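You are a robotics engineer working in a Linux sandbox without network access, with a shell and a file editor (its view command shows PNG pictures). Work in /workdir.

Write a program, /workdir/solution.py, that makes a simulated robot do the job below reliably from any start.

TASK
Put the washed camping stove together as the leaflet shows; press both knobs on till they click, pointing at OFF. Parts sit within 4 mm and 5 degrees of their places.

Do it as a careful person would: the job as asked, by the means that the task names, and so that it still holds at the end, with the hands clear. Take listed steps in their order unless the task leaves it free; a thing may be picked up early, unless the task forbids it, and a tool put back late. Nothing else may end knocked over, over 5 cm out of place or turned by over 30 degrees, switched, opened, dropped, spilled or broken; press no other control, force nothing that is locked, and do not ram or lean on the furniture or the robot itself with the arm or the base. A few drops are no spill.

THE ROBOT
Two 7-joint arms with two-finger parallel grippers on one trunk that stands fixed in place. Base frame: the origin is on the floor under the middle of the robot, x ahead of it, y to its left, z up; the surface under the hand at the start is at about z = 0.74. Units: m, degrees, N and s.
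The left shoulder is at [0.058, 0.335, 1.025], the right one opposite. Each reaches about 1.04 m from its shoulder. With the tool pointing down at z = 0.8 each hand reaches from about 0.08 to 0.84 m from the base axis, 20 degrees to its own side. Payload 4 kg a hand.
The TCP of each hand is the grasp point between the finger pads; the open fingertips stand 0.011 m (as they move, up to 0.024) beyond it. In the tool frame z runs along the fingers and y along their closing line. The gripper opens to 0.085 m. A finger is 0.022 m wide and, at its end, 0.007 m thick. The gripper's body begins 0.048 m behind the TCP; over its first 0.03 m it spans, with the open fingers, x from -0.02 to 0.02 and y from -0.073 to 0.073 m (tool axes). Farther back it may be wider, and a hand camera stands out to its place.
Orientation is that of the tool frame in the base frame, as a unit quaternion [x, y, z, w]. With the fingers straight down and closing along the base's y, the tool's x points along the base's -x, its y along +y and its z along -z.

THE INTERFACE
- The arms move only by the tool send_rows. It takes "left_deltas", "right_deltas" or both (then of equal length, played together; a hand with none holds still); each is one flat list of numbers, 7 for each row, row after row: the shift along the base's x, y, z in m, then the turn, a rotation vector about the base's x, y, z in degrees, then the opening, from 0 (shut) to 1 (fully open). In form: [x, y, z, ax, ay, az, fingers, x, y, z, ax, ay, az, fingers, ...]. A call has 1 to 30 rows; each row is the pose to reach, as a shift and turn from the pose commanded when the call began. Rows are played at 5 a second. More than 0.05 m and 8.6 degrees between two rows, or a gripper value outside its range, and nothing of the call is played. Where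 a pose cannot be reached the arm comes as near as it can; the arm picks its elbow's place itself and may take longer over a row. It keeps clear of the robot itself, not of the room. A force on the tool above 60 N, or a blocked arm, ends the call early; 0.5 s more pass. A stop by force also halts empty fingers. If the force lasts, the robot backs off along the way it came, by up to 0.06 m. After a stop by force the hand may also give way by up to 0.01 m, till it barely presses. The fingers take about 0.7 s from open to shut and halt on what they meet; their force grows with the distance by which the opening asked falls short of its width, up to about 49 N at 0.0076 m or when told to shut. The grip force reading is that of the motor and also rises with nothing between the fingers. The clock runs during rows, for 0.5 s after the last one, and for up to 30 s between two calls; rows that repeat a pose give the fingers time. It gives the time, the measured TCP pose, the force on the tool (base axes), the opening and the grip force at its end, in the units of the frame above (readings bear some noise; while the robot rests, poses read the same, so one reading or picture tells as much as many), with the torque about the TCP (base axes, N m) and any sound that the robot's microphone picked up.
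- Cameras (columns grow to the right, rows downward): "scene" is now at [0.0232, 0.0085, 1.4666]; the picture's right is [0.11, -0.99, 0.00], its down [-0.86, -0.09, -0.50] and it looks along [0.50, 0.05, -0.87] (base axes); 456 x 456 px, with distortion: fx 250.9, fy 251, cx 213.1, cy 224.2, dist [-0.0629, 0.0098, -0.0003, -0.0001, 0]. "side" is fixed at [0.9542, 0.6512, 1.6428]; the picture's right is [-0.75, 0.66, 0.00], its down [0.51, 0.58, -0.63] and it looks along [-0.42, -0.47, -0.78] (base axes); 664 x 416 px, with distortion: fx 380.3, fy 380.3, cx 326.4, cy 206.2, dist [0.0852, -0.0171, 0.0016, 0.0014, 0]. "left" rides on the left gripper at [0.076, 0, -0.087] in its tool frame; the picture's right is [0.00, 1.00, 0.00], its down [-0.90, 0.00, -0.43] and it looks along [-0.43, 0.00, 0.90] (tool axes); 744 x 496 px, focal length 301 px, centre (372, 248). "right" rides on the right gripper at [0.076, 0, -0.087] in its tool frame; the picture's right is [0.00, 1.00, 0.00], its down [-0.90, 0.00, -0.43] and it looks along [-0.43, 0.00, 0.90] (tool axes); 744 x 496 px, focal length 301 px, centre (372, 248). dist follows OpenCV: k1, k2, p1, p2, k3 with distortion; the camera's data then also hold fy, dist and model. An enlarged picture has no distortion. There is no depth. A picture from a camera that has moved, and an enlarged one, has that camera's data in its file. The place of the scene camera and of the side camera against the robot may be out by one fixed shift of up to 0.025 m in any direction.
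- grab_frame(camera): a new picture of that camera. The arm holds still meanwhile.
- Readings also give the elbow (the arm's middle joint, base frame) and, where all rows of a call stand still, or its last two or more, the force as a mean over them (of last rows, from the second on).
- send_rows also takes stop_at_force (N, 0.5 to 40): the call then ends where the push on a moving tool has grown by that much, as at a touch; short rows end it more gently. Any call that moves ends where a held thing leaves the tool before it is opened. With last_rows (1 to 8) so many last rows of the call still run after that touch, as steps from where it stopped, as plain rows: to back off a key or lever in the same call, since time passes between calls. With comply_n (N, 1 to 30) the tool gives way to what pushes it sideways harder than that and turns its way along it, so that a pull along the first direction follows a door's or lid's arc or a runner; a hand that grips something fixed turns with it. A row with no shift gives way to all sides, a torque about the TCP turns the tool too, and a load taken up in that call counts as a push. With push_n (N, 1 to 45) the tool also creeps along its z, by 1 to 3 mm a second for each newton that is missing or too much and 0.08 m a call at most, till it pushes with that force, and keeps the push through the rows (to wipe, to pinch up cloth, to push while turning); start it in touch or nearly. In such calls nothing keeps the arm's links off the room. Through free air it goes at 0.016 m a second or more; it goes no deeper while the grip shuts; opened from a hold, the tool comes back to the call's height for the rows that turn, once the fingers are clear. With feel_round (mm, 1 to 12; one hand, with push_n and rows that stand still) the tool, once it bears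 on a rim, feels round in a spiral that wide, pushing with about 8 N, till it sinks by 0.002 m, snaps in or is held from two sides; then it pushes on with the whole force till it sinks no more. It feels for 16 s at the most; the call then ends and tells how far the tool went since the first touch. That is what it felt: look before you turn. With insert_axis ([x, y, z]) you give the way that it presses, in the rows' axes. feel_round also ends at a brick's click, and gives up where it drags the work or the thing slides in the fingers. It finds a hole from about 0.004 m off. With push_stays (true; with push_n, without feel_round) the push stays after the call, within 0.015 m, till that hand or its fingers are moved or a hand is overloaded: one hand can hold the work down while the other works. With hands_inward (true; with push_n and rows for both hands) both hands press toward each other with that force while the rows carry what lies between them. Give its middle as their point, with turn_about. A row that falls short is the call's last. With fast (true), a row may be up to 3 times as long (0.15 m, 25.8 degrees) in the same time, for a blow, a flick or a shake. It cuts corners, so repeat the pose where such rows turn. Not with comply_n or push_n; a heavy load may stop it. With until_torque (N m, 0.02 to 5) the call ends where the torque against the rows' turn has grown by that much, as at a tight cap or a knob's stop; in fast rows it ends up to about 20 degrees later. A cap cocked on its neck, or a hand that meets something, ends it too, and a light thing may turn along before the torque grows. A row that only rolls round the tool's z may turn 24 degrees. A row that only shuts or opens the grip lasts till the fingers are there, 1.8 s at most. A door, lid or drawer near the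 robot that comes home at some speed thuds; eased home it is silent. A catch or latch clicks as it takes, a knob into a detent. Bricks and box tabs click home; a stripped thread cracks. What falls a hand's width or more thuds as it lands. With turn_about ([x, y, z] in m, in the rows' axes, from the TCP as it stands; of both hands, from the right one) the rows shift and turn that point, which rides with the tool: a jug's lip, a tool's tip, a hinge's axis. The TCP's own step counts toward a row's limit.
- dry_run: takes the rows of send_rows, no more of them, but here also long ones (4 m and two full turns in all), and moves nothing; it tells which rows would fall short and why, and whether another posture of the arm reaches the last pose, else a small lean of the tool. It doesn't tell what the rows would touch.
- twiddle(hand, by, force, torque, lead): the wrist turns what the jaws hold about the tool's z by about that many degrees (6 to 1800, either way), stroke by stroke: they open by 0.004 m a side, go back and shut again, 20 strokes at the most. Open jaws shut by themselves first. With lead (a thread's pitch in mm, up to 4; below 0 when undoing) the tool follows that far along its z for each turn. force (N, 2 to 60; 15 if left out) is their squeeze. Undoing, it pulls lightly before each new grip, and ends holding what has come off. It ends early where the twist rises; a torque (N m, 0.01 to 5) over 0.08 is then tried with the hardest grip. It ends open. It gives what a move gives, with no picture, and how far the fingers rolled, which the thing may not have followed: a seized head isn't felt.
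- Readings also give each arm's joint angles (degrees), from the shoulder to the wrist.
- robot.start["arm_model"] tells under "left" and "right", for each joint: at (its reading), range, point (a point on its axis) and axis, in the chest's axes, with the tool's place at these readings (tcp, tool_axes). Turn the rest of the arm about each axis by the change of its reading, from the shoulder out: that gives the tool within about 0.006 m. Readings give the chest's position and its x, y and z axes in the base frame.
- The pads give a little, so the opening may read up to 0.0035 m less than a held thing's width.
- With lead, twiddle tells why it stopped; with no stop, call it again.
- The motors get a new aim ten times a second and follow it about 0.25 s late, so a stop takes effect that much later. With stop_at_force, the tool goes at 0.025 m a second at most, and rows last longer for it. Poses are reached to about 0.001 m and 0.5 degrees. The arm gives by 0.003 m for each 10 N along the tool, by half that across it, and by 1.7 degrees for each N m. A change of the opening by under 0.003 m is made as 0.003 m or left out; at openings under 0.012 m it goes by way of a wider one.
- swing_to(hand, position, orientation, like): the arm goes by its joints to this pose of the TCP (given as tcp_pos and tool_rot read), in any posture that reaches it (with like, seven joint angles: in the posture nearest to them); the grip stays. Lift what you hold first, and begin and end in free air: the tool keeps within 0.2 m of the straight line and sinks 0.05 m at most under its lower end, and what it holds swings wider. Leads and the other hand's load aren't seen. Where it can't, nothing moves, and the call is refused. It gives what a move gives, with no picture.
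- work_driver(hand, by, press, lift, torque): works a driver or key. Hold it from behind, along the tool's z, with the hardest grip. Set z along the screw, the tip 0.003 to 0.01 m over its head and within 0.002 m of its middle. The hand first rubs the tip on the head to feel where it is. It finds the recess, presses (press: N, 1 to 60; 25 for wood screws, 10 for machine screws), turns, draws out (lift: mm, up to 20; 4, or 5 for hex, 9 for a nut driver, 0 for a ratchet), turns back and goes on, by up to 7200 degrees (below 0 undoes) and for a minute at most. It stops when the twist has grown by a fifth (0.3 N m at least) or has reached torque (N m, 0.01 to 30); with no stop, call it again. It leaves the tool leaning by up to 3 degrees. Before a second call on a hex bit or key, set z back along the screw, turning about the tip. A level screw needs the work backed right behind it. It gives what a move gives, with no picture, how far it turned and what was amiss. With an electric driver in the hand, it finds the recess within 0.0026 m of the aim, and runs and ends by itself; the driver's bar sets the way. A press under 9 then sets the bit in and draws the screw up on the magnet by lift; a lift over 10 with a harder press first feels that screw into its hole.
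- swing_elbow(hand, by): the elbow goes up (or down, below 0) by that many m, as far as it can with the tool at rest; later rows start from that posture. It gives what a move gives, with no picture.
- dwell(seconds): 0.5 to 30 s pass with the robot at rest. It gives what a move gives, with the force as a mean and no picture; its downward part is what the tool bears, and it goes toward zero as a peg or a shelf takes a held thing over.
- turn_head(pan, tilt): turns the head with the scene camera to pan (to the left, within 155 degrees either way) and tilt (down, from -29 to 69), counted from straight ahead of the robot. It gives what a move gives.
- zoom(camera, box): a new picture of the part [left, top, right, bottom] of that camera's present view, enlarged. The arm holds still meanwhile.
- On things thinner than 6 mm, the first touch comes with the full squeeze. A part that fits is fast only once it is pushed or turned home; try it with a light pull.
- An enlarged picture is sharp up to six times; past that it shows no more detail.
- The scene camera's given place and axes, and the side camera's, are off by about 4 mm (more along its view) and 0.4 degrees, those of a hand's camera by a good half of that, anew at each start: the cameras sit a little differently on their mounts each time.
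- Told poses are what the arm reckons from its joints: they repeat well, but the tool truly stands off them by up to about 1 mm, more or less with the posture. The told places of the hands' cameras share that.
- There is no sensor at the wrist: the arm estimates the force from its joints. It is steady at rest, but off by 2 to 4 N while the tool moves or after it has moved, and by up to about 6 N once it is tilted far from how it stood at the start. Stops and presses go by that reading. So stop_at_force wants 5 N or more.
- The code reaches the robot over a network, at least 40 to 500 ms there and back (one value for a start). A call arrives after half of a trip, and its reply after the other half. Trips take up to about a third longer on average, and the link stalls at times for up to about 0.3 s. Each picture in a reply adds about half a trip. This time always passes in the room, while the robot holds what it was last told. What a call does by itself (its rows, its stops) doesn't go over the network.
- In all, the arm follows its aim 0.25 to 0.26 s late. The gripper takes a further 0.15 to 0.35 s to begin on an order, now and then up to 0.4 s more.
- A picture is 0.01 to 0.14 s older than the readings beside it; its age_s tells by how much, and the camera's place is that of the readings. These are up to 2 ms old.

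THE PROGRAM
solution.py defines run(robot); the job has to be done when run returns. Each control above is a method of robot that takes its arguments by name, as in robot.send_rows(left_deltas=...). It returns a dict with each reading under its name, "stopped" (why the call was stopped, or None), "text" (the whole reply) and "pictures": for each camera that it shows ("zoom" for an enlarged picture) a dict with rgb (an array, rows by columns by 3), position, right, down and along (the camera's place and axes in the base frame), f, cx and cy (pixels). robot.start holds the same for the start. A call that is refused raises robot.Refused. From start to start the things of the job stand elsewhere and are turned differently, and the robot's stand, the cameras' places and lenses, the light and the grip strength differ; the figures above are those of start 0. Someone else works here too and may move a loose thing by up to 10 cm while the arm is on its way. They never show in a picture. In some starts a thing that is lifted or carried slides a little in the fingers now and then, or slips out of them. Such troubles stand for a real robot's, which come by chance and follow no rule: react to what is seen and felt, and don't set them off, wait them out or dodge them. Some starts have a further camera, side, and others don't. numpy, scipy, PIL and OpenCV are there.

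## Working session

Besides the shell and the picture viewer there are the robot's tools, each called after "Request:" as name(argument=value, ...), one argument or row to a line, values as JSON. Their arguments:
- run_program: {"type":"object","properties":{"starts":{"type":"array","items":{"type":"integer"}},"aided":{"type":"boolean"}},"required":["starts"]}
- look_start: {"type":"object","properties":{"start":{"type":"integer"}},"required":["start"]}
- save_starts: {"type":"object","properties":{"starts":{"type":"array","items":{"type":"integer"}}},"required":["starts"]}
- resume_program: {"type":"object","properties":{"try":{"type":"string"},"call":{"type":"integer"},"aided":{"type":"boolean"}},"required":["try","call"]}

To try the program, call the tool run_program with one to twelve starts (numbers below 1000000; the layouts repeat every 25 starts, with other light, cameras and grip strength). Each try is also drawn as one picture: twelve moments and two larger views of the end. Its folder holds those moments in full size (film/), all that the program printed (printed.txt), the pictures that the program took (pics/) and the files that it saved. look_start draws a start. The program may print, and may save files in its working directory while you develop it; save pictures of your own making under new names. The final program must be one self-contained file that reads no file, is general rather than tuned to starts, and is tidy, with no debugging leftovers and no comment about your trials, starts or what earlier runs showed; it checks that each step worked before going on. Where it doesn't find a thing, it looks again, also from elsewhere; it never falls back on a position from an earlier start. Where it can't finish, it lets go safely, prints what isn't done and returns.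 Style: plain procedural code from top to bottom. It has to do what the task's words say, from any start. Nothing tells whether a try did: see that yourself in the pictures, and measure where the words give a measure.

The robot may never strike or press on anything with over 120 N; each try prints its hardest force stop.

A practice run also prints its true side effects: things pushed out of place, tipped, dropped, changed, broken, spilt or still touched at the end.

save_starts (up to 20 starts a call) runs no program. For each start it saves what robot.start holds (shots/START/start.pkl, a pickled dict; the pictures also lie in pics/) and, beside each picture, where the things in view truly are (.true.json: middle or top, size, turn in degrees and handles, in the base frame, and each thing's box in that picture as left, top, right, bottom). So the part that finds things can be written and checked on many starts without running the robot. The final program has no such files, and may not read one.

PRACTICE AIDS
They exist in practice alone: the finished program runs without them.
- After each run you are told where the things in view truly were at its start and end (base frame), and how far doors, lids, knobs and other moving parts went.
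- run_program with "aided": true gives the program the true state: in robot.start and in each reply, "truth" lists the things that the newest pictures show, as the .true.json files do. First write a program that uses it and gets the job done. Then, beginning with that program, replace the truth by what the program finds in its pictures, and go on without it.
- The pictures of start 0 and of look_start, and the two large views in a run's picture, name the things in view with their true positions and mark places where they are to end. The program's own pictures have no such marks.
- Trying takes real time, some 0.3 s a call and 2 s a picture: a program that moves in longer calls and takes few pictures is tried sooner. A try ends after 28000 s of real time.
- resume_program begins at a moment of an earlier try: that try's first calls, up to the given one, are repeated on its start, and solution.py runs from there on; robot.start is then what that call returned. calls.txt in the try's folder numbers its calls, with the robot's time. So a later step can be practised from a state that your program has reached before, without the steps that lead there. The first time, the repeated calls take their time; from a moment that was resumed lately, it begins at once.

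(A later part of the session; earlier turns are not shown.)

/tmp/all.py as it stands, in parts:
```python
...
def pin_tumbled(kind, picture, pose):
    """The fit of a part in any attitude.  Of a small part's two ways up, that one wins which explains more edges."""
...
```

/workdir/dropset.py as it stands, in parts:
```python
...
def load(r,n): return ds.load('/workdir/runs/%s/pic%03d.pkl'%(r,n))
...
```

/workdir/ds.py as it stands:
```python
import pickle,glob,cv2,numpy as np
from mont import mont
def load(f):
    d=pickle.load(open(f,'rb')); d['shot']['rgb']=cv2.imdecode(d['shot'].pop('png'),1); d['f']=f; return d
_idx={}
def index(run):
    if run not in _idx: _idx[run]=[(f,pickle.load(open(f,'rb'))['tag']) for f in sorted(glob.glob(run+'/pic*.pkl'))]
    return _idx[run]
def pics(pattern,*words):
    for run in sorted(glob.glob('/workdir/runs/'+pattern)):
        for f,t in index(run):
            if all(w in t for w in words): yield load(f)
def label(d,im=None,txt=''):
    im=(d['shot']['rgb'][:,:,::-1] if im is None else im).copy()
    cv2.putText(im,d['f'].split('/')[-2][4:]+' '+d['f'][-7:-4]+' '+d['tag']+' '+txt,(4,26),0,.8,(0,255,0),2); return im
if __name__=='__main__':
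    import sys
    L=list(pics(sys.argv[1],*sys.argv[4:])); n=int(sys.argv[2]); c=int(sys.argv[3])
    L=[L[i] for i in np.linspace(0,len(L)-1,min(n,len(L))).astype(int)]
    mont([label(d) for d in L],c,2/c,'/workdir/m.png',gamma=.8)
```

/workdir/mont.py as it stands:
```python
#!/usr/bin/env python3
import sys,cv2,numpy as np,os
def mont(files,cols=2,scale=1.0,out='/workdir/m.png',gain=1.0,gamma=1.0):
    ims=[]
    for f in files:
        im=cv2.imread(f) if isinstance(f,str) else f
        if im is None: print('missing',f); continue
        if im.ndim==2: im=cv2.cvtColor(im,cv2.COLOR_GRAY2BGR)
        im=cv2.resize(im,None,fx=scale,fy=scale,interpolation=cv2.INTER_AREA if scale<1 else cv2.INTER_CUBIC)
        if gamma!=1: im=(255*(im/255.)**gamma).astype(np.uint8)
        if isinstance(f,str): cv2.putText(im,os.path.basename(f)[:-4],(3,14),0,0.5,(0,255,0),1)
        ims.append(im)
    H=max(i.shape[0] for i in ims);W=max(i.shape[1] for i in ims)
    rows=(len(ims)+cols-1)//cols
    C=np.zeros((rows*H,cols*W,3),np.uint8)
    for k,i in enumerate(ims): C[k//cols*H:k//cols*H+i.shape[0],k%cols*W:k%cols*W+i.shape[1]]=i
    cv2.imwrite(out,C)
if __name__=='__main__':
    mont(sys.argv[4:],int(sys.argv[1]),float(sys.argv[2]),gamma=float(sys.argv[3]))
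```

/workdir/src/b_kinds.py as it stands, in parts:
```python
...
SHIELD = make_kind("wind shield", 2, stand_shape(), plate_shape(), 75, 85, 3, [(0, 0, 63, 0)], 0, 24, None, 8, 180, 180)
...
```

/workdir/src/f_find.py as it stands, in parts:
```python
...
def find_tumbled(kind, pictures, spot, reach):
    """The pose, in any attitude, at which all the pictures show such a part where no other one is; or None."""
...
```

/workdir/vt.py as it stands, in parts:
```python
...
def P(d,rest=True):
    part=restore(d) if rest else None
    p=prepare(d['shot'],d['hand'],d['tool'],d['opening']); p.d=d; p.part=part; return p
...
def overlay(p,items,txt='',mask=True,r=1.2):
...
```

Request:
run_program(
  starts=[100,101,102,103,104,106,107,109,111,113,116,120],
  aided=true,
)

```text
start 100: the program ran to its end; ended at 490 s after 338 calls; force stops 0; side effects: none; picture: runs/025_start100/film.png
truly, at the start (base frame, m): drip ring middle [0.552, 0.363, 0.747], turned -95.0 degrees; large burner body middle [0.404, 0.31, 0.75], turned 148.0 degrees; large flame ring middle [0.458, 0.156, 0.748], turned -81.0 degrees; large burner cap middle [0.461, 0.53, 0.747], turned -128.0 degrees; pan support middle [0.717, 0.344, 0.768], turned -176.0 degrees; wind shield middle [0.75, 0.474, 0.786], turned -82.0 degrees; drip ring middle [0.498, -0.318, 0.747], turned -3.0 degrees; small burner body middle [0.479, -0.119, 0.75], turned -24.0 degrees; small flame ring middle [0.412, -0.05, 0.748], turned -4.0 degrees; small burner cap middle [0.539, -0.437, 0.747], turned 28.0 degrees; pan support middle [0.695, -0.25, 0.768], turned -70.0 degrees; wind shield middle [0.792, -0.402, 0.786], turned -112.0 degrees; stove knob middle [0.444, 0.078, 0.75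], turned -54.0 degrees; stove knob middle [0.492, 0.005, 0.75], turned -142.0 degrees; camping stove middle [0.658, 0.05, 0.781], turned -90.0 degrees; shield stand middle [0.792, -0.402, 0.755], turned -112.0 degrees
truly, at the end (base frame, m): drip ring middle [0.674, 0.144, 0.805], turned -114.0 degrees; large burner body middle [0.674, 0.144, 0.813], turned 128.0 degrees; large flame ring middle [0.675, 0.144, 0.825], turned -81.0 degrees; large burner cap middle [0.675, 0.143, 0.835], turned -178.0 degrees; pan support middle [0.675, 0.144, 0.826], turned -180.0 degrees; wind shield middle [0.664, 0.235, 0.84], turned -90.0 degrees; drip ring middle [0.673, -0.045, 0.805], turned 27.0 degrees; small burner body middle [0.674, -0.045, 0.813], turned -34.0 degrees; small flame ring middle [0.675, -0.044, 0.825], turned -34.0 degrees; small burner cap middle [0.675, -0.044, 0.835], turned 58.0 degrees; pan support middle [0.675, -0.045, 0.826], turned 0.0 degrees; wind shield middle [0.665, -0.136, 0.84], turned -90.0 degrees; stove knob middle [0.57, 0.082, 0.811], turned -89.0 degrees; stove knob middle [0.57, 0.018, 0.811], turned -90.0 degrees
The stove is put together.
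END t=490 cpu=15

start 101: the program ran to its end; ended at 473 s after 323 calls; force stops 0; side effects: none; picture: runs/025_start101/film.png
truly, at the start (base frame, m): drip ring middle [0.632, 0.402, 0.747], turned -89.0 degrees; large burner body middle [0.563, 0.283, 0.75], turned -87.0 degrees; large flame ring middle [0.577, 0.206, 0.748], turned -94.0 degrees; large burner cap middle [0.613, 0.625, 0.747], turned -128.0 degrees; pan support middle [0.891, 0.411, 0.768], turned -10.0 degrees; wind shield middle [0.648, 0.493, 0.786], turned -90.0 degrees; drip ring middle [0.602, -0.218, 0.747], turned -77.0 degrees; small burner body middle [0.571, -0.082, 0.75], turned -50.0 degrees; small flame ring middle [0.524, 0.038, 0.748], turned 106.0 degrees; small burner cap middle [0.574, -0.387, 0.747], turned -180.0 degrees; pan support middle [0.795, -0.2, 0.768], turned -70.0 degrees; wind shield middle [0.749, -0.334, 0.786], turned -83.0 degrees; stove knob middle [0.607, 0.129, 0.75], turned 173.0 degrees; stove knob middle [0.59, 0.069, 0.75], turned -8.0 degrees; shield stand middle [0.648, 0.493, 0.755], turned -90.0 degrees; camping stove middle [0.758, 0.1, 0.781], turned -90.0 degrees
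truly, at the end (base frame, m): drip ring middle [0.774, 0.194, 0.805], turned -138.0 degrees; large burner body middle [0.774, 0.194, 0.813], turned -67.0 degrees; large flame ring middle [0.775, 0.194, 0.825], turned -94.0 degrees; large burner cap middle [0.775, 0.194, 0.835], turned -169.0 degrees; pan support middle [0.775, 0.195, 0.826], turned -90.0 degrees; wind shield middle [0.764, 0.286, 0.84], turned -90.0 degrees; drip ring middle [0.774, 0.004, 0.805], turned -117.0 degrees; small burner body middle [0.774, 0.005, 0.813], turned -20.0 degrees; small flame ring middle [0.775, 0.005, 0.825], turned 126.0 degrees; small burner cap middle [0.775, 0.006, 0.835], turned -139.0 degrees; pan support middle [0.774, 0.007, 0.826], turned 0.0 degrees; wind shield middle [0.764, -0.086, 0.84], turned -90.0 degrees; stove knob middle [0.67, 0.132, 0.811], turned -90.0 degrees; stove knob middle [0.67, 0.068, 0.811], turned -91.0 degrees; shield stand middle [0.648, 0.492, 0.755], turned -90.0 degrees
The stove is put together.
END t=473 cpu=16

start 102: the program ran to its end; ended at 604 s after 346 calls; force stops 0; side effects: none; picture: runs/025_start102/film.png
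truly, at the start (base frame, m): drip ring middle [0.621, 0.337, 0.747], turned -92.0 degrees; large burner body middle [0.485, -0.112, 0.75], turned -101.0 degrees; large flame ring middle [0.41, 0.168, 0.748], turned 65.0 degrees; large burner cap middle [0.511, 0.463, 0.747], turned -69.0 degrees; pan support middle [0.789, 0.31, 0.768], turned -99.0 degrees; wind shield middle [0.656, 0.467, 0.786], turned -67.0 degrees; drip ring middle [0.524, -0.324, 0.747], turned -171.0 degrees; small burner body middle [0.434, -0.183, 0.75], turned -86.0 degrees; small flame ring middle [0.417, 0.015, 0.748], turned 122.0 degrees; small burner cap middle [0.517, -0.552, 0.747], turned 42.0 degrees; pan support middle [0.695, -0.3, 0.768], turned -70.0 degrees; wind shield middle [0.576, -0.455, 0.786], turned -102.0 degrees; stove knob middle [0.5, 0.056, 0.75], turned 123.0 degrees; stove knob middle [0.494, -0.041, 0.75], turned -63.0 degrees; camping stove middle [0.657, 0.0, 0.781], turned -90.0 degrees; shield stand middle [0.656, 0.467, 0.755], turned -67.0 degrees
truly, at the end (base frame, m): drip ring middle [0.675, 0.095, 0.805], turned -111.0 degrees; large burner body middle [0.675, 0.095, 0.813], turned -152.0 degrees; large flame ring middle [0.675, 0.094, 0.825], turned 61.0 degrees; large burner cap middle [0.676, 0.094, 0.835], turned -109.0 degrees; pan support middle [0.676, 0.094, 0.826], turned 180.0 degrees; wind shield middle [0.664, 0.186, 0.84], turned -90.0 degrees; drip ring middle [0.673, -0.094, 0.805], turned -151.0 degrees; small burner body middle [0.675, -0.095, 0.813], turned -86.0 degrees; small flame ring middle [0.675, -0.095, 0.825], turned 101.0 degrees; small burner cap middle [0.676, -0.095, 0.835], turned 92.0 degrees; pan support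 middle [0.675, -0.095, 0.826], turned 1.0 degrees; wind shield middle [0.663, -0.186, 0.84], turned -90.0 degrees; stove knob middle [0.57, 0.032, 0.811], turned -90.0 degrees; stove knob middle [0.57, -0.032, 0.811], turned -89.0 degrees; shield stand middle [0.575, -0.454, 0.755], turned -102.0 degrees
The stove is put together.
END t=604 cpu=16

start 103: the program ran to its end; ended at 788 s after 430 calls; force stops 0; side effects: none; picture: runs/025_start103/film.png
truly, at the start (base frame, m): drip ring middle [0.556, 0.225, 0.747], turned -91.0 degrees; large burner body middle [0.515, 0.09, 0.75], turned -90.0 degrees; large flame ring middle [0.517, 0.011, 0.748], turned -106.0 degrees; large burner cap middle [0.488, 0.357, 0.747], turned -146.0 degrees; pan support middle [0.76, 0.197, 0.768], turned -167.0 degrees; wind shield middle [0.746, 0.358, 0.786], turned -66.0 degrees; drip ring middle [0.621, -0.437, 0.747], turned -28.0 degrees; small burner body middle [0.464, -0.356, 0.75], turned 111.0 degrees; small flame ring middle [0.536, -0.267, 0.748], turned -73.0 degrees; small burner cap middle [0.58, -0.577, 0.747], turned -149.0 degrees; pan support middle [0.837, -0.403, 0.768], turned 75.0 degrees; wind shield middle [0.776, -0.565, 0.786], turned -82.0 degrees; stove knob middle [0.493, -0.072, 0.75], turned 123.0 degrees; stove knob middle [0.554, -0.081, 0.75], turned -174.0 degrees; camping stove middle [0.707, -0.1, 0.781], turned -90.0 degrees
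truly, at the end (base frame, m): drip ring middle [0.724, -0.004, 0.805], turned -63.0 degrees; large burner body middle [0.725, -0.005, 0.813], turned -90.0 degrees; large flame ring middle [0.725, -0.006, 0.825], turned -126.0 degrees; large burner cap middle [0.725, -0.006, 0.835], turned 176.0 degrees; pan support middle [0.725, -0.007, 0.826], turned 180.0 degrees; wind shield middle [0.746, 0.358, 0.786], turned -66.0 degrees; drip ring middle [0.724, -0.194, 0.805], turned 1.0 degrees; small burner body middle [0.724, -0.195, 0.813], turned 119.0 degrees; small flame ring middle [0.724, -0.194, 0.825], turned -71.0 degrees; small burner cap middle [0.724, -0.194, 0.835], turned -110.0 degrees; pan support middle [0.725, -0.193, 0.826], turned 90.0 degrees; wind shield middle [0.776, -0.565, 0.786], turned -82.0 degrees; stove knob middle [0.62, -0.068, 0.811], turned -91.0 degrees; stove knob middle [0.56, -0.07, 0.756], turned 150.0 degrees
Not done: knob (right), wind shield (left), wind shield (right)
END t=788 cpu=106

start 104: the program ran to its end; ended at 587 s after 348 calls; force stops 0; side effects: none; picture: runs/025_start104/film.png
truly, at the start (base frame, m): drip ring middle [0.509, 0.323, 0.747], turned 13.0 degrees; large burner body middle [0.449, 0.183, 0.75], turned -88.0 degrees; large flame ring middle [0.471, 0.085, 0.748], turned 0.0 degrees; large burner cap middle [0.53, 0.527, 0.747], turned 150.0 degrees; pan support middle [0.695, 0.297, 0.768], turned 176.0 degrees; wind shield middle [0.67, 0.428, 0.786], turned -91.0 degrees; drip ring middle [0.568, -0.296, 0.747], turned -114.0 degrees; small burner body middle [0.436, -0.198, 0.75], turned -95.0 degrees; small flame ring middle [0.464, -0.125, 0.748],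 turned -111.0 degrees; small burner cap middle [0.432, -0.377, 0.747], turned 1.0 degrees; pan support middle [0.764, -0.304, 0.768], turned -93.0 degrees; wind shield middle [0.721, -0.458, 0.786], turned -110.0 degrees; stove knob middle [0.475, 0.014, 0.75], turned -62.0 degrees; stove knob middle [0.469, -0.057, 0.75], turned 30.0 degrees; camping stove middle [0.657, 0.0, 0.781], turned -90.0 degrees; shield stand middle [0.721, -0.458, 0.755], turned -110.0 degrees
truly, at the end (base frame, m): drip ring middle [0.675, 0.094, 0.805], turned -6.0 degrees; large burner body middle [0.674, 0.094, 0.813], turned -97.0 degrees; large flame ring middle [0.675, 0.094, 0.825], turned 10.0 degrees; large burner cap middle [0.676, 0.094, 0.835], turned 109.0 degrees; pan support middle [0.676, 0.095, 0.826], turned 90.0 degrees; wind shield middle [0.665, 0.186, 0.84], turned -90.0 degrees; drip ring middle [0.674, -0.094, 0.805], turned -115.0 degrees; small burner body middle [0.674, -0.095, 0.813], turned -95.0 degrees; small flame ring middle [0.674, -0.095, 0.825], turned -120.0 degrees; small burner cap middle [0.674, -0.095, 0.835], turned 32.0 degrees; pan support middle [0.675, -0.095, 0.826], turned -90.0 degrees; wind shield middle [0.664, -0.186, 0.84], turned -90.0 degrees; stove knob middle [0.57, 0.032, 0.811], turned -90.0 degrees; stove knob middle [0.57, -0.032, 0.811], turned -90.0 degrees
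The stove is put together.
END t=586 cpu=16

start 106: the program ran to its end; ended at 510 s after 325 calls; force stops 0; side effects: none; picture: runs/025_start106/film.png
truly, at the start (base frame, m): drip ring middle [0.485, 0.294, 0.747], turned -91.0 degrees; large burner body middle [0.489, 0.189, 0.75], turned -96.0 degrees; large flame ring middle [0.443, 0.104, 0.748], turned -90.0 degrees; large burner cap middle [0.491, 0.428, 0.747], turned -67.0 degrees; pan support middle [0.695, 0.3, 0.768], turned -110.0 degrees; wind shield middle [0.684, 0.458, 0.786], turned -93.0 degrees; drip ring middle [0.475, -0.281, 0.747], turned 14.0 degrees; small burner body middle [0.595, -0.481, 0.75], turned 95.0 degrees; small flame ring middle [0.488, -0.142, 0.748], turned 120.0 degrees; small burner cap middle [0.44, -0.442, 0.747], turned 137.0 degrees; pan support middle [0.695, -0.3, 0.768], turned -70.0 degrees; wind shield middle [0.754, -0.451, 0.786], turned -77.0 degrees; stove knob middle [0.467, 0.038, 0.75], turned 154.0 degrees; stove knob middle [0.498, -0.075, 0.75], turned -76.0 degrees; shield stand middle [0.684, 0.458, 0.755], turned -93.0 degrees; camping stove middle [0.657, 0.0, 0.781], turned -90.0 degrees
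truly, at the end (base frame, m): drip ring middle [0.674, 0.094, 0.805], turned -91.0 degrees; large burner body middle [0.674, 0.094, 0.813], turned -96.0 degrees; large flame ring middle [0.675, 0.094, 0.825], turned -80.0 degrees; large burner cap middle [0.675, 0.093, 0.835], turned -97.0 degrees; pan support middle [0.675, 0.094, 0.826], turned -180.0 degrees; wind shield middle [0.664, 0.187, 0.841], turned -90.0 degrees; drip ring middle [0.674, -0.095, 0.805], turned 23.0 degrees; small burner body middle [0.674, -0.095, 0.813], turned 135.0 degrees; small flame ring middle [0.674, -0.095, 0.825], turned 123.0 degrees; small burner cap middle [0.675, -0.095, 0.835], turned 176.0 degrees; pan support middle [0.674, -0.095, 0.826], turned 0.0 degrees; wind shield middle [0.664, -0.186, 0.84], turned -90.0 degrees; stove knob middle [0.57, 0.032, 0.811], turned -90.0 degrees; stove knob middle [0.57, -0.032, 0.811], turned -90.0 degrees
The stove is put together.
END t=510 cpu=16

start 107: the program ran to its end; ended at 538 s after 346 calls; force stops 0; side effects: none; picture: runs/025_start107/film.png
truly, at the start (base frame, m): drip ring middle [0.48, 0.343, 0.747], turned -109.0 degrees; large burner body middle [0.534, 0.154, 0.75], turned -88.0 degrees; large flame ring middle [0.473, 0.002, 0.748], turned -110.0 degrees; large burner cap middle [0.646, 0.434, 0.747], turned -135.0 degrees; pan support middle [0.695, 0.2, 0.768], turned -110.0 degrees; wind shield middle [0.655, 0.325, 0.786], turned -90.0 degrees; drip ring middle [0.531, -0.386, 0.747], turned -88.0 degrees; small burner body middle [0.423, -0.361, 0.75], turned 50.0 degrees; small flame ring middle [0.486, -0.278, 0.748], turned -98.0 degrees; small burner cap middle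 [0.411, -0.458, 0.747], turned -64.0 degrees; pan support middle [0.695, -0.4, 0.768], turned -70.0 degrees; wind shield middle [0.71, -0.56, 0.786], turned -70.0 degrees; stove knob middle [0.442, -0.077, 0.75], turned 99.0 degrees; stove knob middle [0.475, -0.184, 0.75], turned 145.0 degrees; camping stove middle [0.657, -0.1, 0.781], turned -90.0 degrees; shield stand middle [0.655, 0.325, 0.755], turned -90.0 degrees
truly, at the end (base frame, m): drip ring middle [0.675, -0.006, 0.805], turned -158.0 degrees; large burner body middle [0.675, -0.005, 0.813], turned -98.0 degrees; large flame ring middle [0.675, -0.005, 0.825], turned -120.0 degrees; large burner cap middle [0.675, -0.005, 0.835], turned -175.0 degrees; pan support middle [0.675, -0.005, 0.826], turned -180.0 degrees; wind shield middle [0.664, 0.086, 0.84], turned -90.0 degrees; drip ring middle [0.675, -0.195, 0.805], turned -78.0 degrees; small burner body middle [0.675, -0.195, 0.813], turned 60.0 degrees; small flame ring middle [0.675, -0.195, 0.825], turned -97.0 degrees; small burner cap middle [0.676, -0.195, 0.835], turned -34.0 degrees; pan support middle [0.676, -0.195, 0.826], turned 0.0 degrees; wind shield middle [0.664, -0.286, 0.84], turned -90.0 degrees; stove knob middle [0.57, -0.068, 0.811], turned -90.0 degrees; stove knob middle [0.57, -0.132, 0.811], turned -90.0 degrees
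The stove is put together.
END t=538 cpu=16

start 109: the program ran to its end; ended at 510 s after 338 calls; force stops 0; side effects: none; picture: runs/025_start109/film.png
truly, at the start (base frame, m): drip ring middle [0.555, 0.175, 0.747], turned -91.0 degrees; large burner body middle [0.403, 0.107, 0.75], turned 130.0 degrees; large flame ring middle [0.47, -0.007, 0.748], turned -81.0 degrees; large burner cap middle [0.602, 0.454, 0.747], turned -61.0 degrees; pan support middle [0.726, 0.207, 0.768], turned -97.0 degrees; wind shield middle [0.623, 0.328, 0.786], turned -93.0 degrees; drip ring middle [0.491, -0.389, 0.747], turned 103.0 degrees; small burner body middle [0.423, -0.276, 0.75], turned 153.0 degrees; small flame ring middle [0.471, -0.201, 0.748], turned -95.0 degrees; small burner cap middle [0.548, -0.505, 0.747], turned -59.0 degrees; pan support middle [0.695, -0.4, 0.768], turned -70.0 degrees; wind shield middle [0.72, -0.546, 0.786], turned -90.0 degrees; stove knob middle [0.457, -0.089, 0.75], turned 99.0 degrees; stove knob middle [0.426, -0.141, 0.75], turned 173.0 degrees; camping stove middle [0.657, -0.1, 0.781], turned -90.0 degrees; shield stand middle [0.623, 0.328, 0.755], turned -93.0 degrees
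truly, at the end (base frame, m): drip ring middle [0.674, -0.005, 0.805], turned -117.0 degrees; large burner body middle [0.674, -0.005, 0.813], turned 139.0 degrees; large flame ring middle [0.674, -0.004, 0.825], turned -91.0 degrees; large burner cap middle [0.673, -0.005, 0.835], turned -101.0 degrees; pan support middle [0.674, -0.004, 0.826], turned -90.0 degrees; wind shield middle [0.664, 0.086, 0.84], turned -90.0 degrees; drip ring middle [0.675, -0.194, 0.805], turned 113.0 degrees; small burner body middle [0.674, -0.195, 0.813], turned 149.0 degrees; small flame ring middle [0.675, -0.195, 0.825], turned -105.0 degrees; small burner cap middle [0.675, -0.194, 0.835], turned -28.0 degrees; pan support middle [0.674, -0.195, 0.826], turned 0.0 degrees; wind shield middle [0.665, -0.286, 0.84], turned -90.0 degrees; stove knob middle [0.57, -0.068, 0.811], turned -90.0 degrees; stove knob middle [0.57, -0.132, 0.811], turned -90.0 degrees
The stove is put together.
END t=510 cpu=16

start 111: the program ran to its end; ended at 545 s after 363 calls; force stops 0; side effects: none; picture: runs/025_start111/film.png
truly, at the start (base frame, m): drip ring middle [0.548, 0.323, 0.747], turned 75.0 degrees; large burner body middle [0.515, 0.19, 0.75], turned -90.0 degrees; large flame ring middle [0.524, 0.112, 0.748], turned -96.0 degrees; large burner cap middle [0.552, 0.48, 0.747], turned -12.0 degrees; pan support middle [0.745, 0.3, 0.768], turned -110.0 degrees; wind shield middle [0.714, 0.461, 0.786], turned -75.0 degrees; drip ring middle [0.605, -0.309, 0.747], turned -89.0 degrees; small burner body middle [0.48, -0.247, 0.75], turned -96.0 degrees; small flame ring middle [0.526, -0.14, 0.748], turned -28.0 degrees; small burner cap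 middle [0.564, -0.443, 0.747], turned -99.0 degrees; pan support middle [0.747, -0.32, 0.768], turned 91.0 degrees; wind shield middle [0.811, -0.458, 0.786], turned -87.0 degrees; stove knob middle [0.493, 0.034, 0.75], turned -23.0 degrees; stove knob middle [0.526, -0.074, 0.75], turned 25.0 degrees; camping stove middle [0.707, 0.0, 0.781], turned -90.0 degrees; shield stand middle [0.714, 0.461, 0.755], turned -75.0 degrees
truly, at the end (base frame, m): drip ring middle [0.725, 0.095, 0.805], turned 35.0 degrees; large burner body middle [0.725, 0.095, 0.813], turned -81.0 degrees; large flame ring middle [0.725, 0.095, 0.825], turned -86.0 degrees; large burner cap middle [0.726, 0.095, 0.835], turned -52.0 degrees; pan support middle [0.726, 0.094, 0.826], turned -179.0 degrees; wind shield middle [0.715, 0.186, 0.84], turned -90.0 degrees; drip ring middle [0.724, -0.094, 0.805], turned -60.0 degrees; small burner body middle [0.724, -0.095, 0.813], turned -86.0 degrees; small flame ring middle [0.725, -0.095, 0.825], turned -38.0 degrees; small burner cap middle [0.725, -0.094, 0.835], turned -69.0 degrees; pan support middle [0.725, -0.095, 0.826], turned 180.0 degrees; wind shield middle [0.713, -0.186, 0.84], turned -90.0 degrees; stove knob middle [0.62, 0.032, 0.811], turned -90.0 degrees; stove knob middle [0.62, -0.032, 0.811], turned -90.0 degrees
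The stove is put together.
END t=545 cpu=16

start 113: the program ran to its end; ended at 664 s after 386 calls; force stops 0; side effects: none; picture: runs/025_start113/film.png
truly, at the start (base frame, m): drip ring middle [0.541, 0.494, 0.747], turned -79.0 degrees; large burner body middle [0.447, 0.36, 0.75], turned -48.0 degrees; large flame ring middle [0.518, 0.253, 0.748], turned -118.0 degrees; large burner cap middle [0.613, 0.628, 0.747], turned 39.0 degrees; pan support middle [0.739, 0.403, 0.768], turned 177.0 degrees; wind shield middle [0.737, 0.52, 0.786], turned -84.0 degrees; drip ring middle [0.553, -0.2, 0.747], turned -96.0 degrees; small burner body middle [0.558, -0.304, 0.75], turned -59.0 degrees; small flame ring middle [0.543, 0.011, 0.748], turned -71.0 degrees; small burner cap middle [0.507, -0.094, 0.747], turned 105.0 degrees; pan support middle [0.779, -0.202, 0.768], turned 168.0 degrees; wind shield middle [0.69, -0.34, 0.786], turned -79.0 degrees; stove knob middle [0.513, 0.169, 0.75], turned -127.0 degrees; stove knob middle [0.543, 0.076, 0.75], turned -27.0 degrees; shield stand middle [0.737, 0.52, 0.755], turned -84.0 degrees; camping stove middle [0.707, 0.1, 0.781], turned -90.0 degrees
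truly, at the end (base frame, m): drip ring middle [0.723, 0.195, 0.805], turned -108.0 degrees; large burner body middle [0.725, 0.195, 0.813], turned -55.0 degrees; large flame ring middle [0.725, 0.194, 0.825], turned -115.0 degrees; large burner cap middle [0.726, 0.194, 0.835], turned 1.0 degrees; pan support middle [0.725, 0.195, 0.826], turned 90.0 degrees; wind shield middle [0.715, 0.287, 0.841], turned -90.0 degrees; drip ring middle [0.725, 0.005, 0.805], turned -126.0 degrees; small burner body middle [0.724, 0.005, 0.813], turned -29.0 degrees; small flame ring middle [0.724, 0.005, 0.825], turned -73.0 degrees; small burner cap middle [0.725, 0.005, 0.835], turned 105.0 degrees; pan support middle [0.725, 0.005, 0.826], turned 180.0 degrees; wind shield middle [0.715, -0.086, 0.84], turned -90.0 degrees; stove knob middle [0.62, 0.132, 0.811], turned -90.0 degrees; stove knob middle [0.62, 0.068, 0.811], turned -90.0 degrees
The stove is put together.
END t=664 cpu=37

start 116: the program ran to its end; ended at 542 s after 343 calls; force stops 0; side effects: none; picture: runs/025_start116/film.png
truly, at the start (base frame, m): drip ring middle [0.545, 0.33, 0.747], turned -75.0 degrees; large burner body middle [0.415, 0.392, 0.75], turned 114.0 degrees; large flame ring middle [0.471, 0.181, 0.748], turned -96.0 degrees; large burner cap middle [0.806, 0.54, 0.747], turned 16.0 degrees; pan support middle [0.793, 0.354, 0.768], turned -107.0 degrees; wind shield middle [0.668, 0.475, 0.786], turned -91.0 degrees; drip ring middle [0.466, -0.27, 0.747], turned 82.0 degrees; small burner body middle [0.502, -0.169, 0.75], turned -174.0 degrees; small flame ring middle [0.467, -0.07, 0.748], turned 111.0 degrees; small burner cap middle [0.531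, -0.391, 0.747], turned -111.0 degrees; pan support middle [0.695, -0.25, 0.768], turned -70.0 degrees; wind shield middle [0.756, -0.409, 0.786], turned -112.0 degrees; stove knob middle [0.44, 0.094, 0.75], turned 22.0 degrees; stove knob middle [0.489, 0.004, 0.75], turned -53.0 degrees; camping stove middle [0.658, 0.05, 0.781], turned -90.0 degrees; shield stand middle [0.756, -0.409, 0.755], turned -112.0 degrees
truly, at the end (base frame, m): drip ring middle [0.675, 0.144, 0.805], turned -85.0 degrees; large burner body middle [0.674, 0.145, 0.813], turned 84.0 degrees; large flame ring middle [0.675, 0.144, 0.825], turned -96.0 degrees; large burner cap middle [0.674, 0.144, 0.835], turned -24.0 degrees; pan support middle [0.674, 0.143, 0.826], turned 180.0 degrees; wind shield middle [0.664, 0.235, 0.84], turned -90.0 degrees; drip ring middle [0.675, -0.045, 0.805], turned 111.0 degrees; small burner body middle [0.675, -0.045, 0.813], turned -174.0 degrees; small flame ring middle [0.674, -0.045, 0.825], turned 101.0 degrees; small burner cap middle [0.674, -0.045, 0.835], turned -81.0 degrees; pan support middle [0.675, -0.045, 0.826], turned 0.0 degrees; wind shield middle [0.664, -0.136, 0.84], turned -90.0 degrees; stove knob middle [0.57, 0.082, 0.811], turned -90.0 degrees; stove knob middle [0.57, 0.018, 0.811], turned -91.0 degrees
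The stove is put together.
END t=542 cpu=16

start 120: the program ran to its end; ended at 554 s after 340 calls; force stops 0; side effects: none; picture: runs/025_start120/film.png
truly, at the start (base frame, m): drip ring middle [0.639, 0.313, 0.747], turned -114.0 degrees; large burner body middle [0.453, 0.325, 0.75], turned 118.0 degrees; large flame ring middle [0.516, 0.149, 0.748], turned 142.0 degrees; large burner cap middle [0.548, 0.445, 0.747], turned -124.0 degrees; pan support middle [0.855, 0.297, 0.768], turned -104.0 degrees; wind shield middle [0.703, 0.469, 0.786], turned -106.0 degrees; drip ring middle [0.55, -0.388, 0.747], turned -99.0 degrees; small burner body middle [0.549, -0.218, 0.75], turned -152.0 degrees; small flame ring middle [0.55, -0.142, 0.748], turned -22.0 degrees; small burner cap middle [0.662, -0.495, 0.747], turned -126.0 degrees; pan support middle [0.745, -0.3, 0.768], turned -70.0 degrees; wind shield middle [0.804, -0.462, 0.786], turned -90.0 degrees; stove knob middle [0.485, -0.09, 0.75], turned -155.0 degrees; stove knob middle [0.546, 0.003, 0.75], turned 123.0 degrees; camping stove middle [0.707, 0.0, 0.781], turned -90.0 degrees
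truly, at the end (base frame, m): drip ring middle [0.724, 0.094, 0.805], turned -154.0 degrees; large burner body middle [0.724, 0.094, 0.813], turned 98.0 degrees; large flame ring middle [0.724, 0.094, 0.825], turned 143.0 degrees; large burner cap middle [0.724, 0.094, 0.835], turned -154.0 degrees; pan support middle [0.725, 0.094, 0.826], turned 180.0 degrees; wind shield middle [0.714, 0.186, 0.84], turned -90.0 degrees; drip ring middle [0.724, -0.094, 0.805], turned -59.0 degrees; small burner body middle [0.724, -0.095, 0.813], turned -143.0 degrees; small flame ring middle [0.725, -0.094, 0.825], turned -24.0 degrees; small burner cap middle [0.726, -0.094, 0.835], turned -86.0 degrees; pan support middle [0.726, -0.095, 0.826], turned 0.0 degrees; wind shield middle [0.714, -0.186, 0.84], turned -90.0 degrees; stove knob middle [0.62, -0.032, 0.811], turned -90.0 degrees; stove knob middle [0.62, 0.032, 0.811], turned -90.0 degrees
The stove is put together.
END t=554 cpu=16
```

```bash
cd /workdir; python3 rep.py '025*'
```

```text
##### 025_start100 ['END t=490 cpu=15']
   wsr check wind_shield #078 q0.90 ok [ 0.2 -0.  -2.8  1.5  0.1  0.1] err [-1.2 -0.2 -2.6] yaw 0.2 tilt 0.4/0
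##### 025_start101 ['END t=473 cpu=16']
   drl low #014 q0.92 (([0.9, 1.9, 0.8]), 'err [-1.   1.9  0.9] tilt 0.0/0')
   drr hand #019 q0.93 w 2.3 [ 0.3  0.3  0.2  0.5  0.5 -0.4] err [-0.2 -0.3 -2.1] tilt 0.5/0
   drr down in put_on_seat True [ 0.1  0.  -1.9] F [-3.4, 1.8, 1.8]
   sbcr down in put_on_seat False [ 0.8  0.2 -2. ] F [-2.0, 1.9, 5.1]
   sbcr check small_burner_cap #045 q0.97 ok [ 0.1  0.9 -2.  -0.3  0.7  0. ] err [-1.2 -0.2 -2.5] tilt 0.8/0
   psr low #050 q0.90 (([ 0. , -0.4, -1.9]), 'err [-0.7  0.4 -2.7] yaw 0.0 tilt 0.0/0')
##### 025_start102 ['END t=604 cpu=16']
   wsl check wind_shield #066 q0.94 ok [-1.2 -0.  -2.   0.2 -0.6 -0.5] err [-2.6 -0.  -1.5] yaw -0.4 tilt 0.6/0
   wsr STOPPED row 5 (right hand): left the tool 537.9 [('right', ([ 574., -454.,  918.]))]
   wsr found #070 ws [ 575. -453.]
   wsr confirm #071 q0.88 (np.True_, 'err [1.2 0.7 0.4] yaw -0.1 tilt 0.0/0')
   wsr check wind_shield #074 q0.91 ok [-0.5 -0.5  0.9 -1.6 -0.4  0.5] err [-0.5  2.3  1.3] yaw 0.4 tilt 1.7/0
   wsr check wind_shield #083 q0.77 ok [-1.8  0.1 -0.3 -0.2 -0.6  0.4] err [-2.7  2.6  1. ] yaw 0.8 tilt 2.1/0
##### 025_start103 ['END t=788 cpu=106']
   sfrr STOPPED row 5 (right hand): left the tool 179.1 [('right', ([ 534., -268.,  851.]))]
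   sfrr found #037 sfr [ 533. -271.]; lbc [487. 356.]; sbc [ 581. -577.]; ps [
   sfrr confirm #038 q0.93 (np.True_, 'err [ 0.9 -0.1 -0. ] tilt 0.0/0')
   sfrr confirm #039 q0.94 (np.True_, 'err [ 0.3 -0.2  0.2] tilt 0.0/0')
   lbcl The large burner cap (left): it is not where it was
   lbcl found #046 lbc [517. 450.]; sbc [ 581. -577.]; ps [760. 197.]; ps [ 83
   lbcl confirm #047 q0.99 (np.True_, 'err [-0.  -0.1  0.6] tilt 0.0/0')
   lbcl confirm #048 q0.97 (np.True_, 'err [-0.2 -0.   0.8] tilt 0.0/0')
   kl down in put_on_seat True [-0.2  0.2  8.5] F [0.2, 0.4, -0.1]
   kl down in put_on_seat True [0.2 0.4 8.7] F [0.5, -1.2, -0.1]
   kl down in put_on_seat True [-0.1  0.1  7.8] F [-1.8, -0.7, -0.1]
   kl hand #071 q0.96 w 31.2 [-0.  -0.   2.3 -0.2  0.1  3.6] err [ 0.1 -0.3 -0.1] yaw -0.2 tilt 0.3/0
   kr STOPPED row 6 (right hand): left the tool 437.5 [('right', ([549., -76., 878.]))]
   kr found #078 k MISSING; ws [746. 358.]; ws [ 777. -565.]
   kr tumbled knob err [-0.4 -0.4 -1. ] yaw 128.5 tilt 176.7/180
   kr confirm #079 q0.49 (np.False_, 'err [0.4 0.1 1.6] yaw 128.4 tilt 179.3/180')
   == knob (right) t=454 None TILT 179 goal None
   kr The knob (right): no hand can take it where it lies
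   kr found #082 k MISSING; ws [746. 358.]; ws [ 777. -565.]
   kr tumbled knob err [ 0.7 -0.4 -2.1] yaw -110.1 tilt 178.5/180
   kr confirm #083 q0.53 (np.False_, 'err [0.5 1.  1.1] yaw -110.1 tilt 179.6/180')
   == knob (right) t=489 None TILT 180 goal None
   kr The knob (right): no hand can take it where it lies
   kr found #086 k MISSING; ws [746. 358.]; ws [ 777. -565.]
   kr tumbled knob err [ 0.8 -0.  -0.1] yaw -117.4 tilt 177.5/180
   kr confirm #087 q0.49 (np.False_, 'err [1.4 0.9 2.3] yaw -117.3 tilt 179.6/180')
   == knob (right) t=518 None TILT 180 goal None
   kr The knob (right): no hand can take it where it lies
   kr found #090 k MISSING; ws [746. 358.]; ws [ 777. -565.]
   kr tumbled knob err [ 0.5 -0.4 -1.2] yaw -2.2 tilt 178.2/180
   kr confirm #091 q0.53 (np.False_, 'err [0.4 0.  1.4] yaw -2.1 tilt 179.7/180')
   == knob (right) t=546 ('right', 'lean 35', 'cost 16.7') TILT 180 goal 75
   kr confirm #092 q0.67 (np.False_, 'err [-0.2 -0.4 -0.2] yaw -2.1 tilt 179.9/180')
   kr low #092 q0.67 (([-0.6, -0.4, -1.6]), 'err [-0.2 -0.4 -0.2] yaw -2.1 tilt 179.9/180')
   kr found #095 k [562. -73.]; ws [746. 358.]; ws [ 777. -565.]
   kr confirm #096 q0.74 (np.False_, 'err [ 1.9 -0.4 -7. ] yaw -153.3 tilt 175.2/90')
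   == knob (right) t=601 None TILT 175 goal None
   kr The knob (right): no hand can take it where it lies
   kr found #099 k MISSING; ws [746. 358.]; ws [ 777. -565.]
   kr tumbled knob err [-0.1 -0.8  1.7] yaw -92.3 tilt 90.3/90
   kr confirm #100 q0.57 (np.False_, 'err [-0.3 -0.5  0.8] yaw -88.9 tilt 87.9/90')
   == knob (right) t=624 None TILT 88 goal None
   kr The knob (right): no hand can take it where it lies
   kr found #103 k MISSING; ws [746. 358.]; ws [ 777. -565.]
   kr tumbled knob err [-0.5 -0.2 -0.6] yaw 112.0 tilt 92.1/90
   kr confirm #104 q0.57 (np.False_, 'err [-0.4 -0.1 -0.2] yaw 62.9 tilt 87.1/90')
   == knob (right) t=652 None TILT 87 goal None
   kr The knob (right): no hand can take it where it lies
   kr found #107 k [561. -74.]; ws [746. 358.]; ws [ 777. -565.]
   kr confirm #108 q0.71 (np.False_, 'err [ 1.4  0.2 -6.2] yaw -156.3 tilt 177.9/90')
   == knob (right) t=680 None TILT 178 goal None
   kr The knob (right): no hand can take it where it lies
   kr found #111 k MISSING; ws [746. 358.]; ws [ 777. -565.]
   kr tumbled knob err [-0.  -0.5 -1.7] yaw -90.9 tilt 91.4/90
   kr confirm #112 q0.62 (np.False_, 'err [-0.8 -0.5 -1.8] yaw -85.2 tilt 86.8/90')
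   == knob (right) t=704 None TILT 87 goal None
   kr The knob (right): no hand can take it where it lies
   kr found #115 k [561. -73.]; ws [746. 358.]; ws [ 777. -565.]
   kr confirm #116 q0.72 (np.False_, 'err [ 1.6 -0.9 -7.6] yaw -161.0 tilt 178.2/90')
   == knob (right) t=731 None TILT 178 goal None
   kr The knob (right): no hand can take it where it lies
   kr found #119 k [561. -73.]; ws [746. 358.]; ws [ 777. -565.]
   kr confirm #120 q0.70 (np.False_, 'err [ 2.  -0.4 -6.1] yaw -160.5 tilt 169.7/90')
   == knob (right) t=755 None TILT 170 goal None
   kr The knob (right): no hand can take it where it lies
   kr found #123 k MISSING; ws [746. 358.]; ws [ 777. -565.]
   kr tumbled knob err [-0.6 -0.3  0.1] yaw -89.2 tilt 89.9/90
   kr confirm #124 q0.62 (np.False_, 'err [ 0.2  0.1 -0.1] yaw -74.0 tilt 85.3/90')
   kr Giving up on the knob (right).
   kr Not done: knob (right), wind shield (left), wind shield (right)
##### 025_start104 ['END t=586 cpu=16']
   lbbl The large burner body (left): it is not where it was
   lbbl found #025 lbb [484. 245.]; sbb [ 435. -198.]; lfr [471.  85.]; sfr [
   lbbl confirm #026 q0.95 (np.True_, 'err [-0.   0.4 -0.1] tilt 0.0/0')
   lbbl confirm #027 q0.88 (np.True_, 'err [-0.2  0.5 -0.2] tilt 0.0/0')
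   wsr check wind_shield #083 q0.90 ok [ 0.1 -0.1 -3.   1.   0.1  0.1] err [-1.1  0.4 -2.7] yaw 0.3 tilt 0.1/0
##### 025_start106 ['END t=510 cpu=16']
##### 025_start107 ['END t=538 cpu=16']
   kl down in put_on_seat True [0.  0.1 9.1] F [1.1, 1.5, -2.4]
   kr down in put_on_seat True [ 0.3 -0.1  8.7] F [-0.4, 0.1, 2.5]
   wsr check wind_shield #077 q0.94 ok [ 2.4 -0.  -0.5  1.2  0.2 -0.3] err [ 2.5 -0.7  0.9] yaw -0.3 tilt 1.6/0
##### 025_start109 ['END t=510 cpu=16']
   psl hand #047 q0.87 w 4.7 [-0.1  1.7 -3.1  2.9 -0.1 -0.2] err [-0.4 -0.7 -0.4] yaw -0.1 tilt 2.1/2
   kr down in put_on_seat True [0.  0.6 9.1] F [-2.1, -2.2, 0.8]
##### 025_start111 ['END t=545 cpu=16']
   kl down in put_on_seat True [ 0.3 -0.3  8.4] F [-0.3, -0.4, 1.3]
   kl down in put_on_seat True [0.4 0.  8.7] F [-1.3, -0.2, 1.3]
   kl down in put_on_seat True [-0.2 -0.5  9.2] F [-1.7, -1.1, 1.6]
##### 025_start113 ['END t=664 cpu=37']
   drl The drip ring (left): it is not where it was
   drl found #017 dr [500. 444.]; dr [ 552. -200.]; lbb [446. 361.]; sbb [ 55
   drl confirm #018 q0.99 (np.True_, 'err [-1.6  0.8 -0.6] tilt 0.0/0')
   lbcl hand #044 q0.90 w 59.2 [-1.9 -1.1 -1.4  0.8 -0.9 -0. ] err [-2.1  0.3 -1.4] tilt 1.2/0
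   lbcl down in put_on_seat True [-0.7  0.7  2. ] F [0.9, -1.0, -0.9]
   wsr [heard: thud ('thud') at 537.4 in travel]
   wsr STOPPED row 8 (right hand): left the tool 537.4 [('right', ([ 648., -156.,  995.]))]
   wsr found #075 ws [ 689. -340.]
   wsr confirm #076 q0.03 None
   wsr tumbled wind shield err [55.8 46.6 35.8] yaw 7.4 tilt 177.1/90
   wsr confirm #077 q0.92 (np.False_, 'err [52.6 48.1 36.3] yaw 9.3 tilt 178.2/90')
   == wind shield (right) t=546 None TILT 178 goal None
   wsr The wind shield (right): no hand can take it where it lies
   wsr found #080 ws MISSING
   wsr tumbled wind shield err [-1.3 -0.5 -3.5] yaw 7.5 tilt 94.7/90
   wsr confirm #081 q0.65 (np.False_, 'err [-3.3  1.   0.5] yaw 7.9 tilt 90.0/90')
   == slide (np.float64(18.7), [[-190.0, -60.0], [-190.0, -60.0]])
   sn[-[- found #084 ws MISSING
   sn[-[- tumbled wind shield err [-1.7 -1.8 -4. ] yaw 81.5 tilt 84.7/90
   sn[-[- confirm #085 q0.87 (np.False_, 'err [-0.1 -0.1  0.5] yaw 82.8 tilt 90.0/90')
   == wind shield (right) t=594 ('right', 'lean 30', 'cost 11.1') TILT 90 goal 0
   wsr The wind shield (right): the right arm fell short of its goal
   == wind shield (right) t=607 ('right', 'lean 30', 'cost 11.1') TILT 90 goal 0
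   wsr down in put_on_seat False [ 0.3  0.3 -1.8] F [-1.7, 0.2, 6.0]
##### 025_start116 ['END t=542 cpu=16']
   kl down in put_on_seat True [0.3 0.  8.9] F [-0.5, -2.8, 2.1]
   wsl check wind_shield #068 q0.93 ok [-1.5 -0.1 -1.8  0.1 -0.5 -0.5] err [-3.  -0.2 -1.3] yaw -0.4 tilt 0.5/0
##### 025_start120 ['END t=554 cpu=16']
```

```bash
cd /workdir; python3 - <<'E'
from vt import *
L=[ds.load('runs/025_start103/pic%03d.pkl'%i) for i in (78,79,92,96,100,108)]
mont([ds.label(d) for d in L],3,0.66,gamma=.6)
E
grep -n -A3 "lean 35" runs/025_start103/log.txt | head; sed -n '/kr\b/p' /dev/null; grep -B2 -A12 "t=546" runs/025_start103/log.txt; grep -B3 -A12 "t=594" runs/025_start113/log.txt
```

```text
142:== knob (right) t=546 ('right', 'lean 35', 'cost 16.7') TILT 180 goal 75
143-  confirm #092 q0.67 (np.False_, 'err [-0.2 -0.4 -0.2] yaw -2.1 tilt 179.9/180')
144-  low #092 q0.67 (array([-0.6, -0.4, -1.6]), 'err [-0.2 -0.4 -0.2] yaw -2.1 tilt 179.9/180')
145-  down in put_on_table True [-0.4 -0.2 -1.6] F [0.1, -3.3, -2.4]
  confirm #091 q0.53 (np.False_, 'err [0.4 0.  1.4] yaw -2.1 tilt 179.7/180')
-- call 344 knob (right)
== knob (right) t=546 ('right', 'lean 35', 'cost 16.7') TILT 180 goal 75
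  confirm #092 q0.67 (np.False_, 'err [-0.2 -0.4 -0.2] yaw -2.1 tilt 179.9/180')
  low #092 q0.67 (array([-0.6, -0.4, -1.6]), 'err [-0.2 -0.4 -0.2] yaw -2.1 tilt 179.9/180')
  down in put_on_table True [-0.4 -0.2 -1.6] F [0.1, -3.3, -2.4]
-- call 358 knob (right)
found #095 k [562. -73.]; ws [746. 358.]; ws [ 777. -565.]
  confirm #096 q0.74 (np.False_, 'err [ 1.9 -0.4 -7. ] yaw -153.3 tilt 175.2/90')
-- call 366 knob (right)
== knob (right) t=601 None TILT 175 goal None
The knob (right): no hand can take it where it lies
-- call 366 knob (right)
found #099 k MISSING; ws [746. 358.]; ws [ 777. -565.]
  tumbled knob err [-0.1 -0.8  1.7] yaw -92.3 tilt 90.3/90
  tumbled wind shield err [-1.7 -1.8 -4. ] yaw 81.5 tilt 84.7/90
  confirm #085 q0.87 (np.False_, 'err [-0.1 -0.1  0.5] yaw 82.8 tilt 90.0/90')
-- call 354 wind shield (right)
== wind shield (right) t=594 ('right', 'lean 30', 'cost 11.1') TILT 90 goal 0
The wind shield (right): the right arm fell short of its goal
-- call 356 wind shield (right)
== wind shield (right) t=607 ('right', 'lean 30', 'cost 11.1') TILT 90 goal 0
  low #085 q0.87 (array([0., 0., 0.]), 'err [-0.1 -0.1  0.5] yaw 82.8 tilt 90.0/90')
  hand #085 q0.87 w 2.9 [ 0.2 -0.   0.6  0.  -0.1 -0.3] err [208.3  89.1 208.9] yaw 81.8 tilt 0.2/90
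  seat #086 q0.96 [ 0.4 -0.   0.1]
  down in put_on_seat False [ 0.3  0.3 -1.8] F [-1.7, 0.2, 6.0]
  check wind_shield #087 q0.90 ok [ 0.4 -0.   1.  -0.1  0.1  0.3] err [-0.7  0.3  1.5] yaw 0.4 tilt 0.1/0
  check pan_support #089 q0.74 ok [-0.3 -0.4 -0.4 -0.1 -0.1 -0. ] err [-0.   0.4 -0.7] yaw 0.1 tilt 0.3/0
  check knob #090 q0.96 ok [-0.1 -0.4 -0.6  0.1  0.  -0.5] err [-0.1  0.5 -0.8] yaw -0.3 tilt 0.2/0
  check wind_shield #091 q0.94 ok [ 1.7  0.5  0.9  1.7 -0.2 -0.7] err [0.2 0.9 0.1] yaw -0.3 tilt 0.4/3
  check large_burner_cap #092 q0.89 ok [ 0.5 -0.6 -0.8 -0.  -0.1 -0. ] err [ 0.2  0.4 -1.1] tilt 0.7/0
```

View /workdir/m.png

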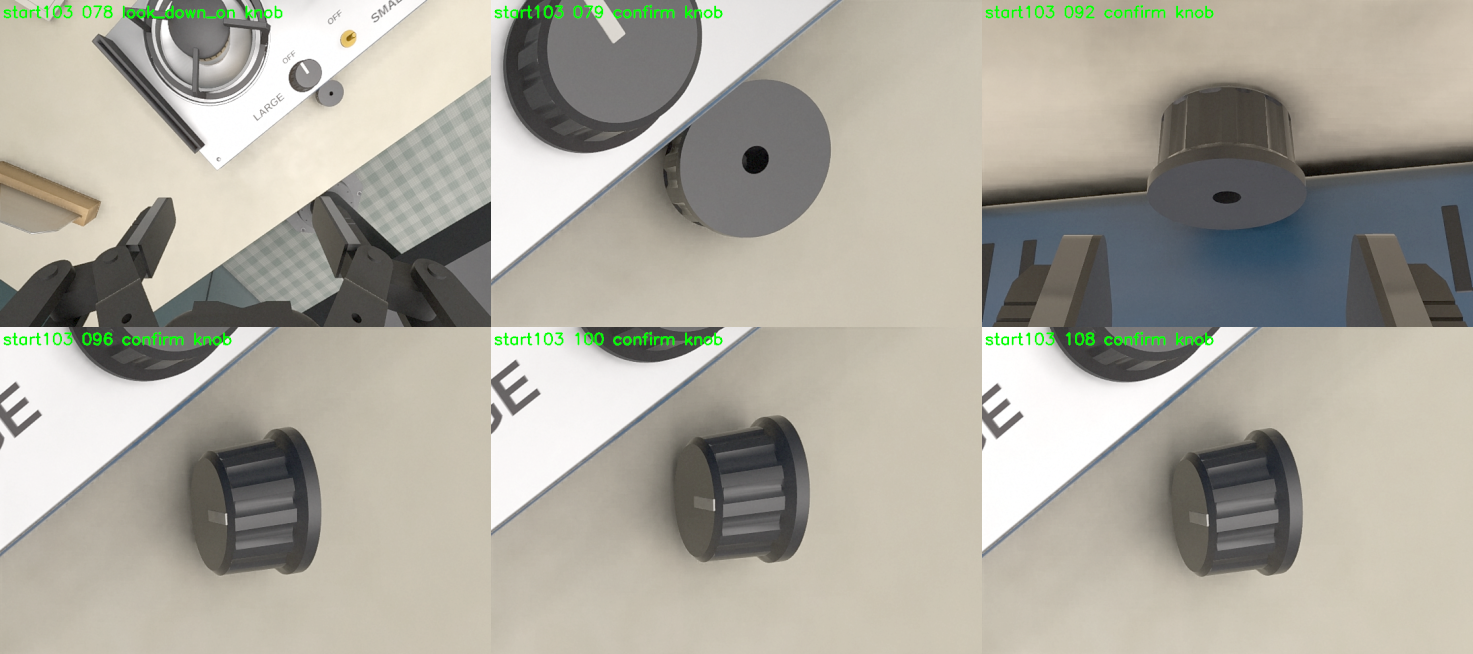

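```bash
cd /workdir; cat > x2.py <<'E'
from vt import *
D=[ds.load('runs/025_start113/pic%03d.pkl'%i) for i in (73,74,75,77,80,81)]
print([d['tag'] for d in D])
ps=[P(d) for d in D]
pose=find_tumbled(SHIELD,ps[:3],np.array([648,-156,740.]),55); print(pose)
f=pin_tumbled(SHIELD,ps[3],pose); print(f.quality,f.pose)
mont([overlay(p,[(SHIELD.solid,f.pose)],r=2.5) for p in ps],3,0.66)
E
python3 x2.py
```

```text
['look_down_on wind shield', 'look_down_on wind shield', 'look_down_on wind shield', 'confirm wind shield', 'look_down_on wind shield', 'confirm wind shield']
[[  1.   -0.   -0.  712. ]
 [ -0.   -1.    0.1 -95.9]
 [ -0.   -0.1  -1.  806.3]
 [  0.    0.    0.    1. ]]
0.9191521027886795 [[  1.    0.    0.  709.2]
 [  0.   -1.    0.  -95.9]
 [  0.   -0.   -1.  806.4]
 [  0.    0.    0.    1. ]]
```

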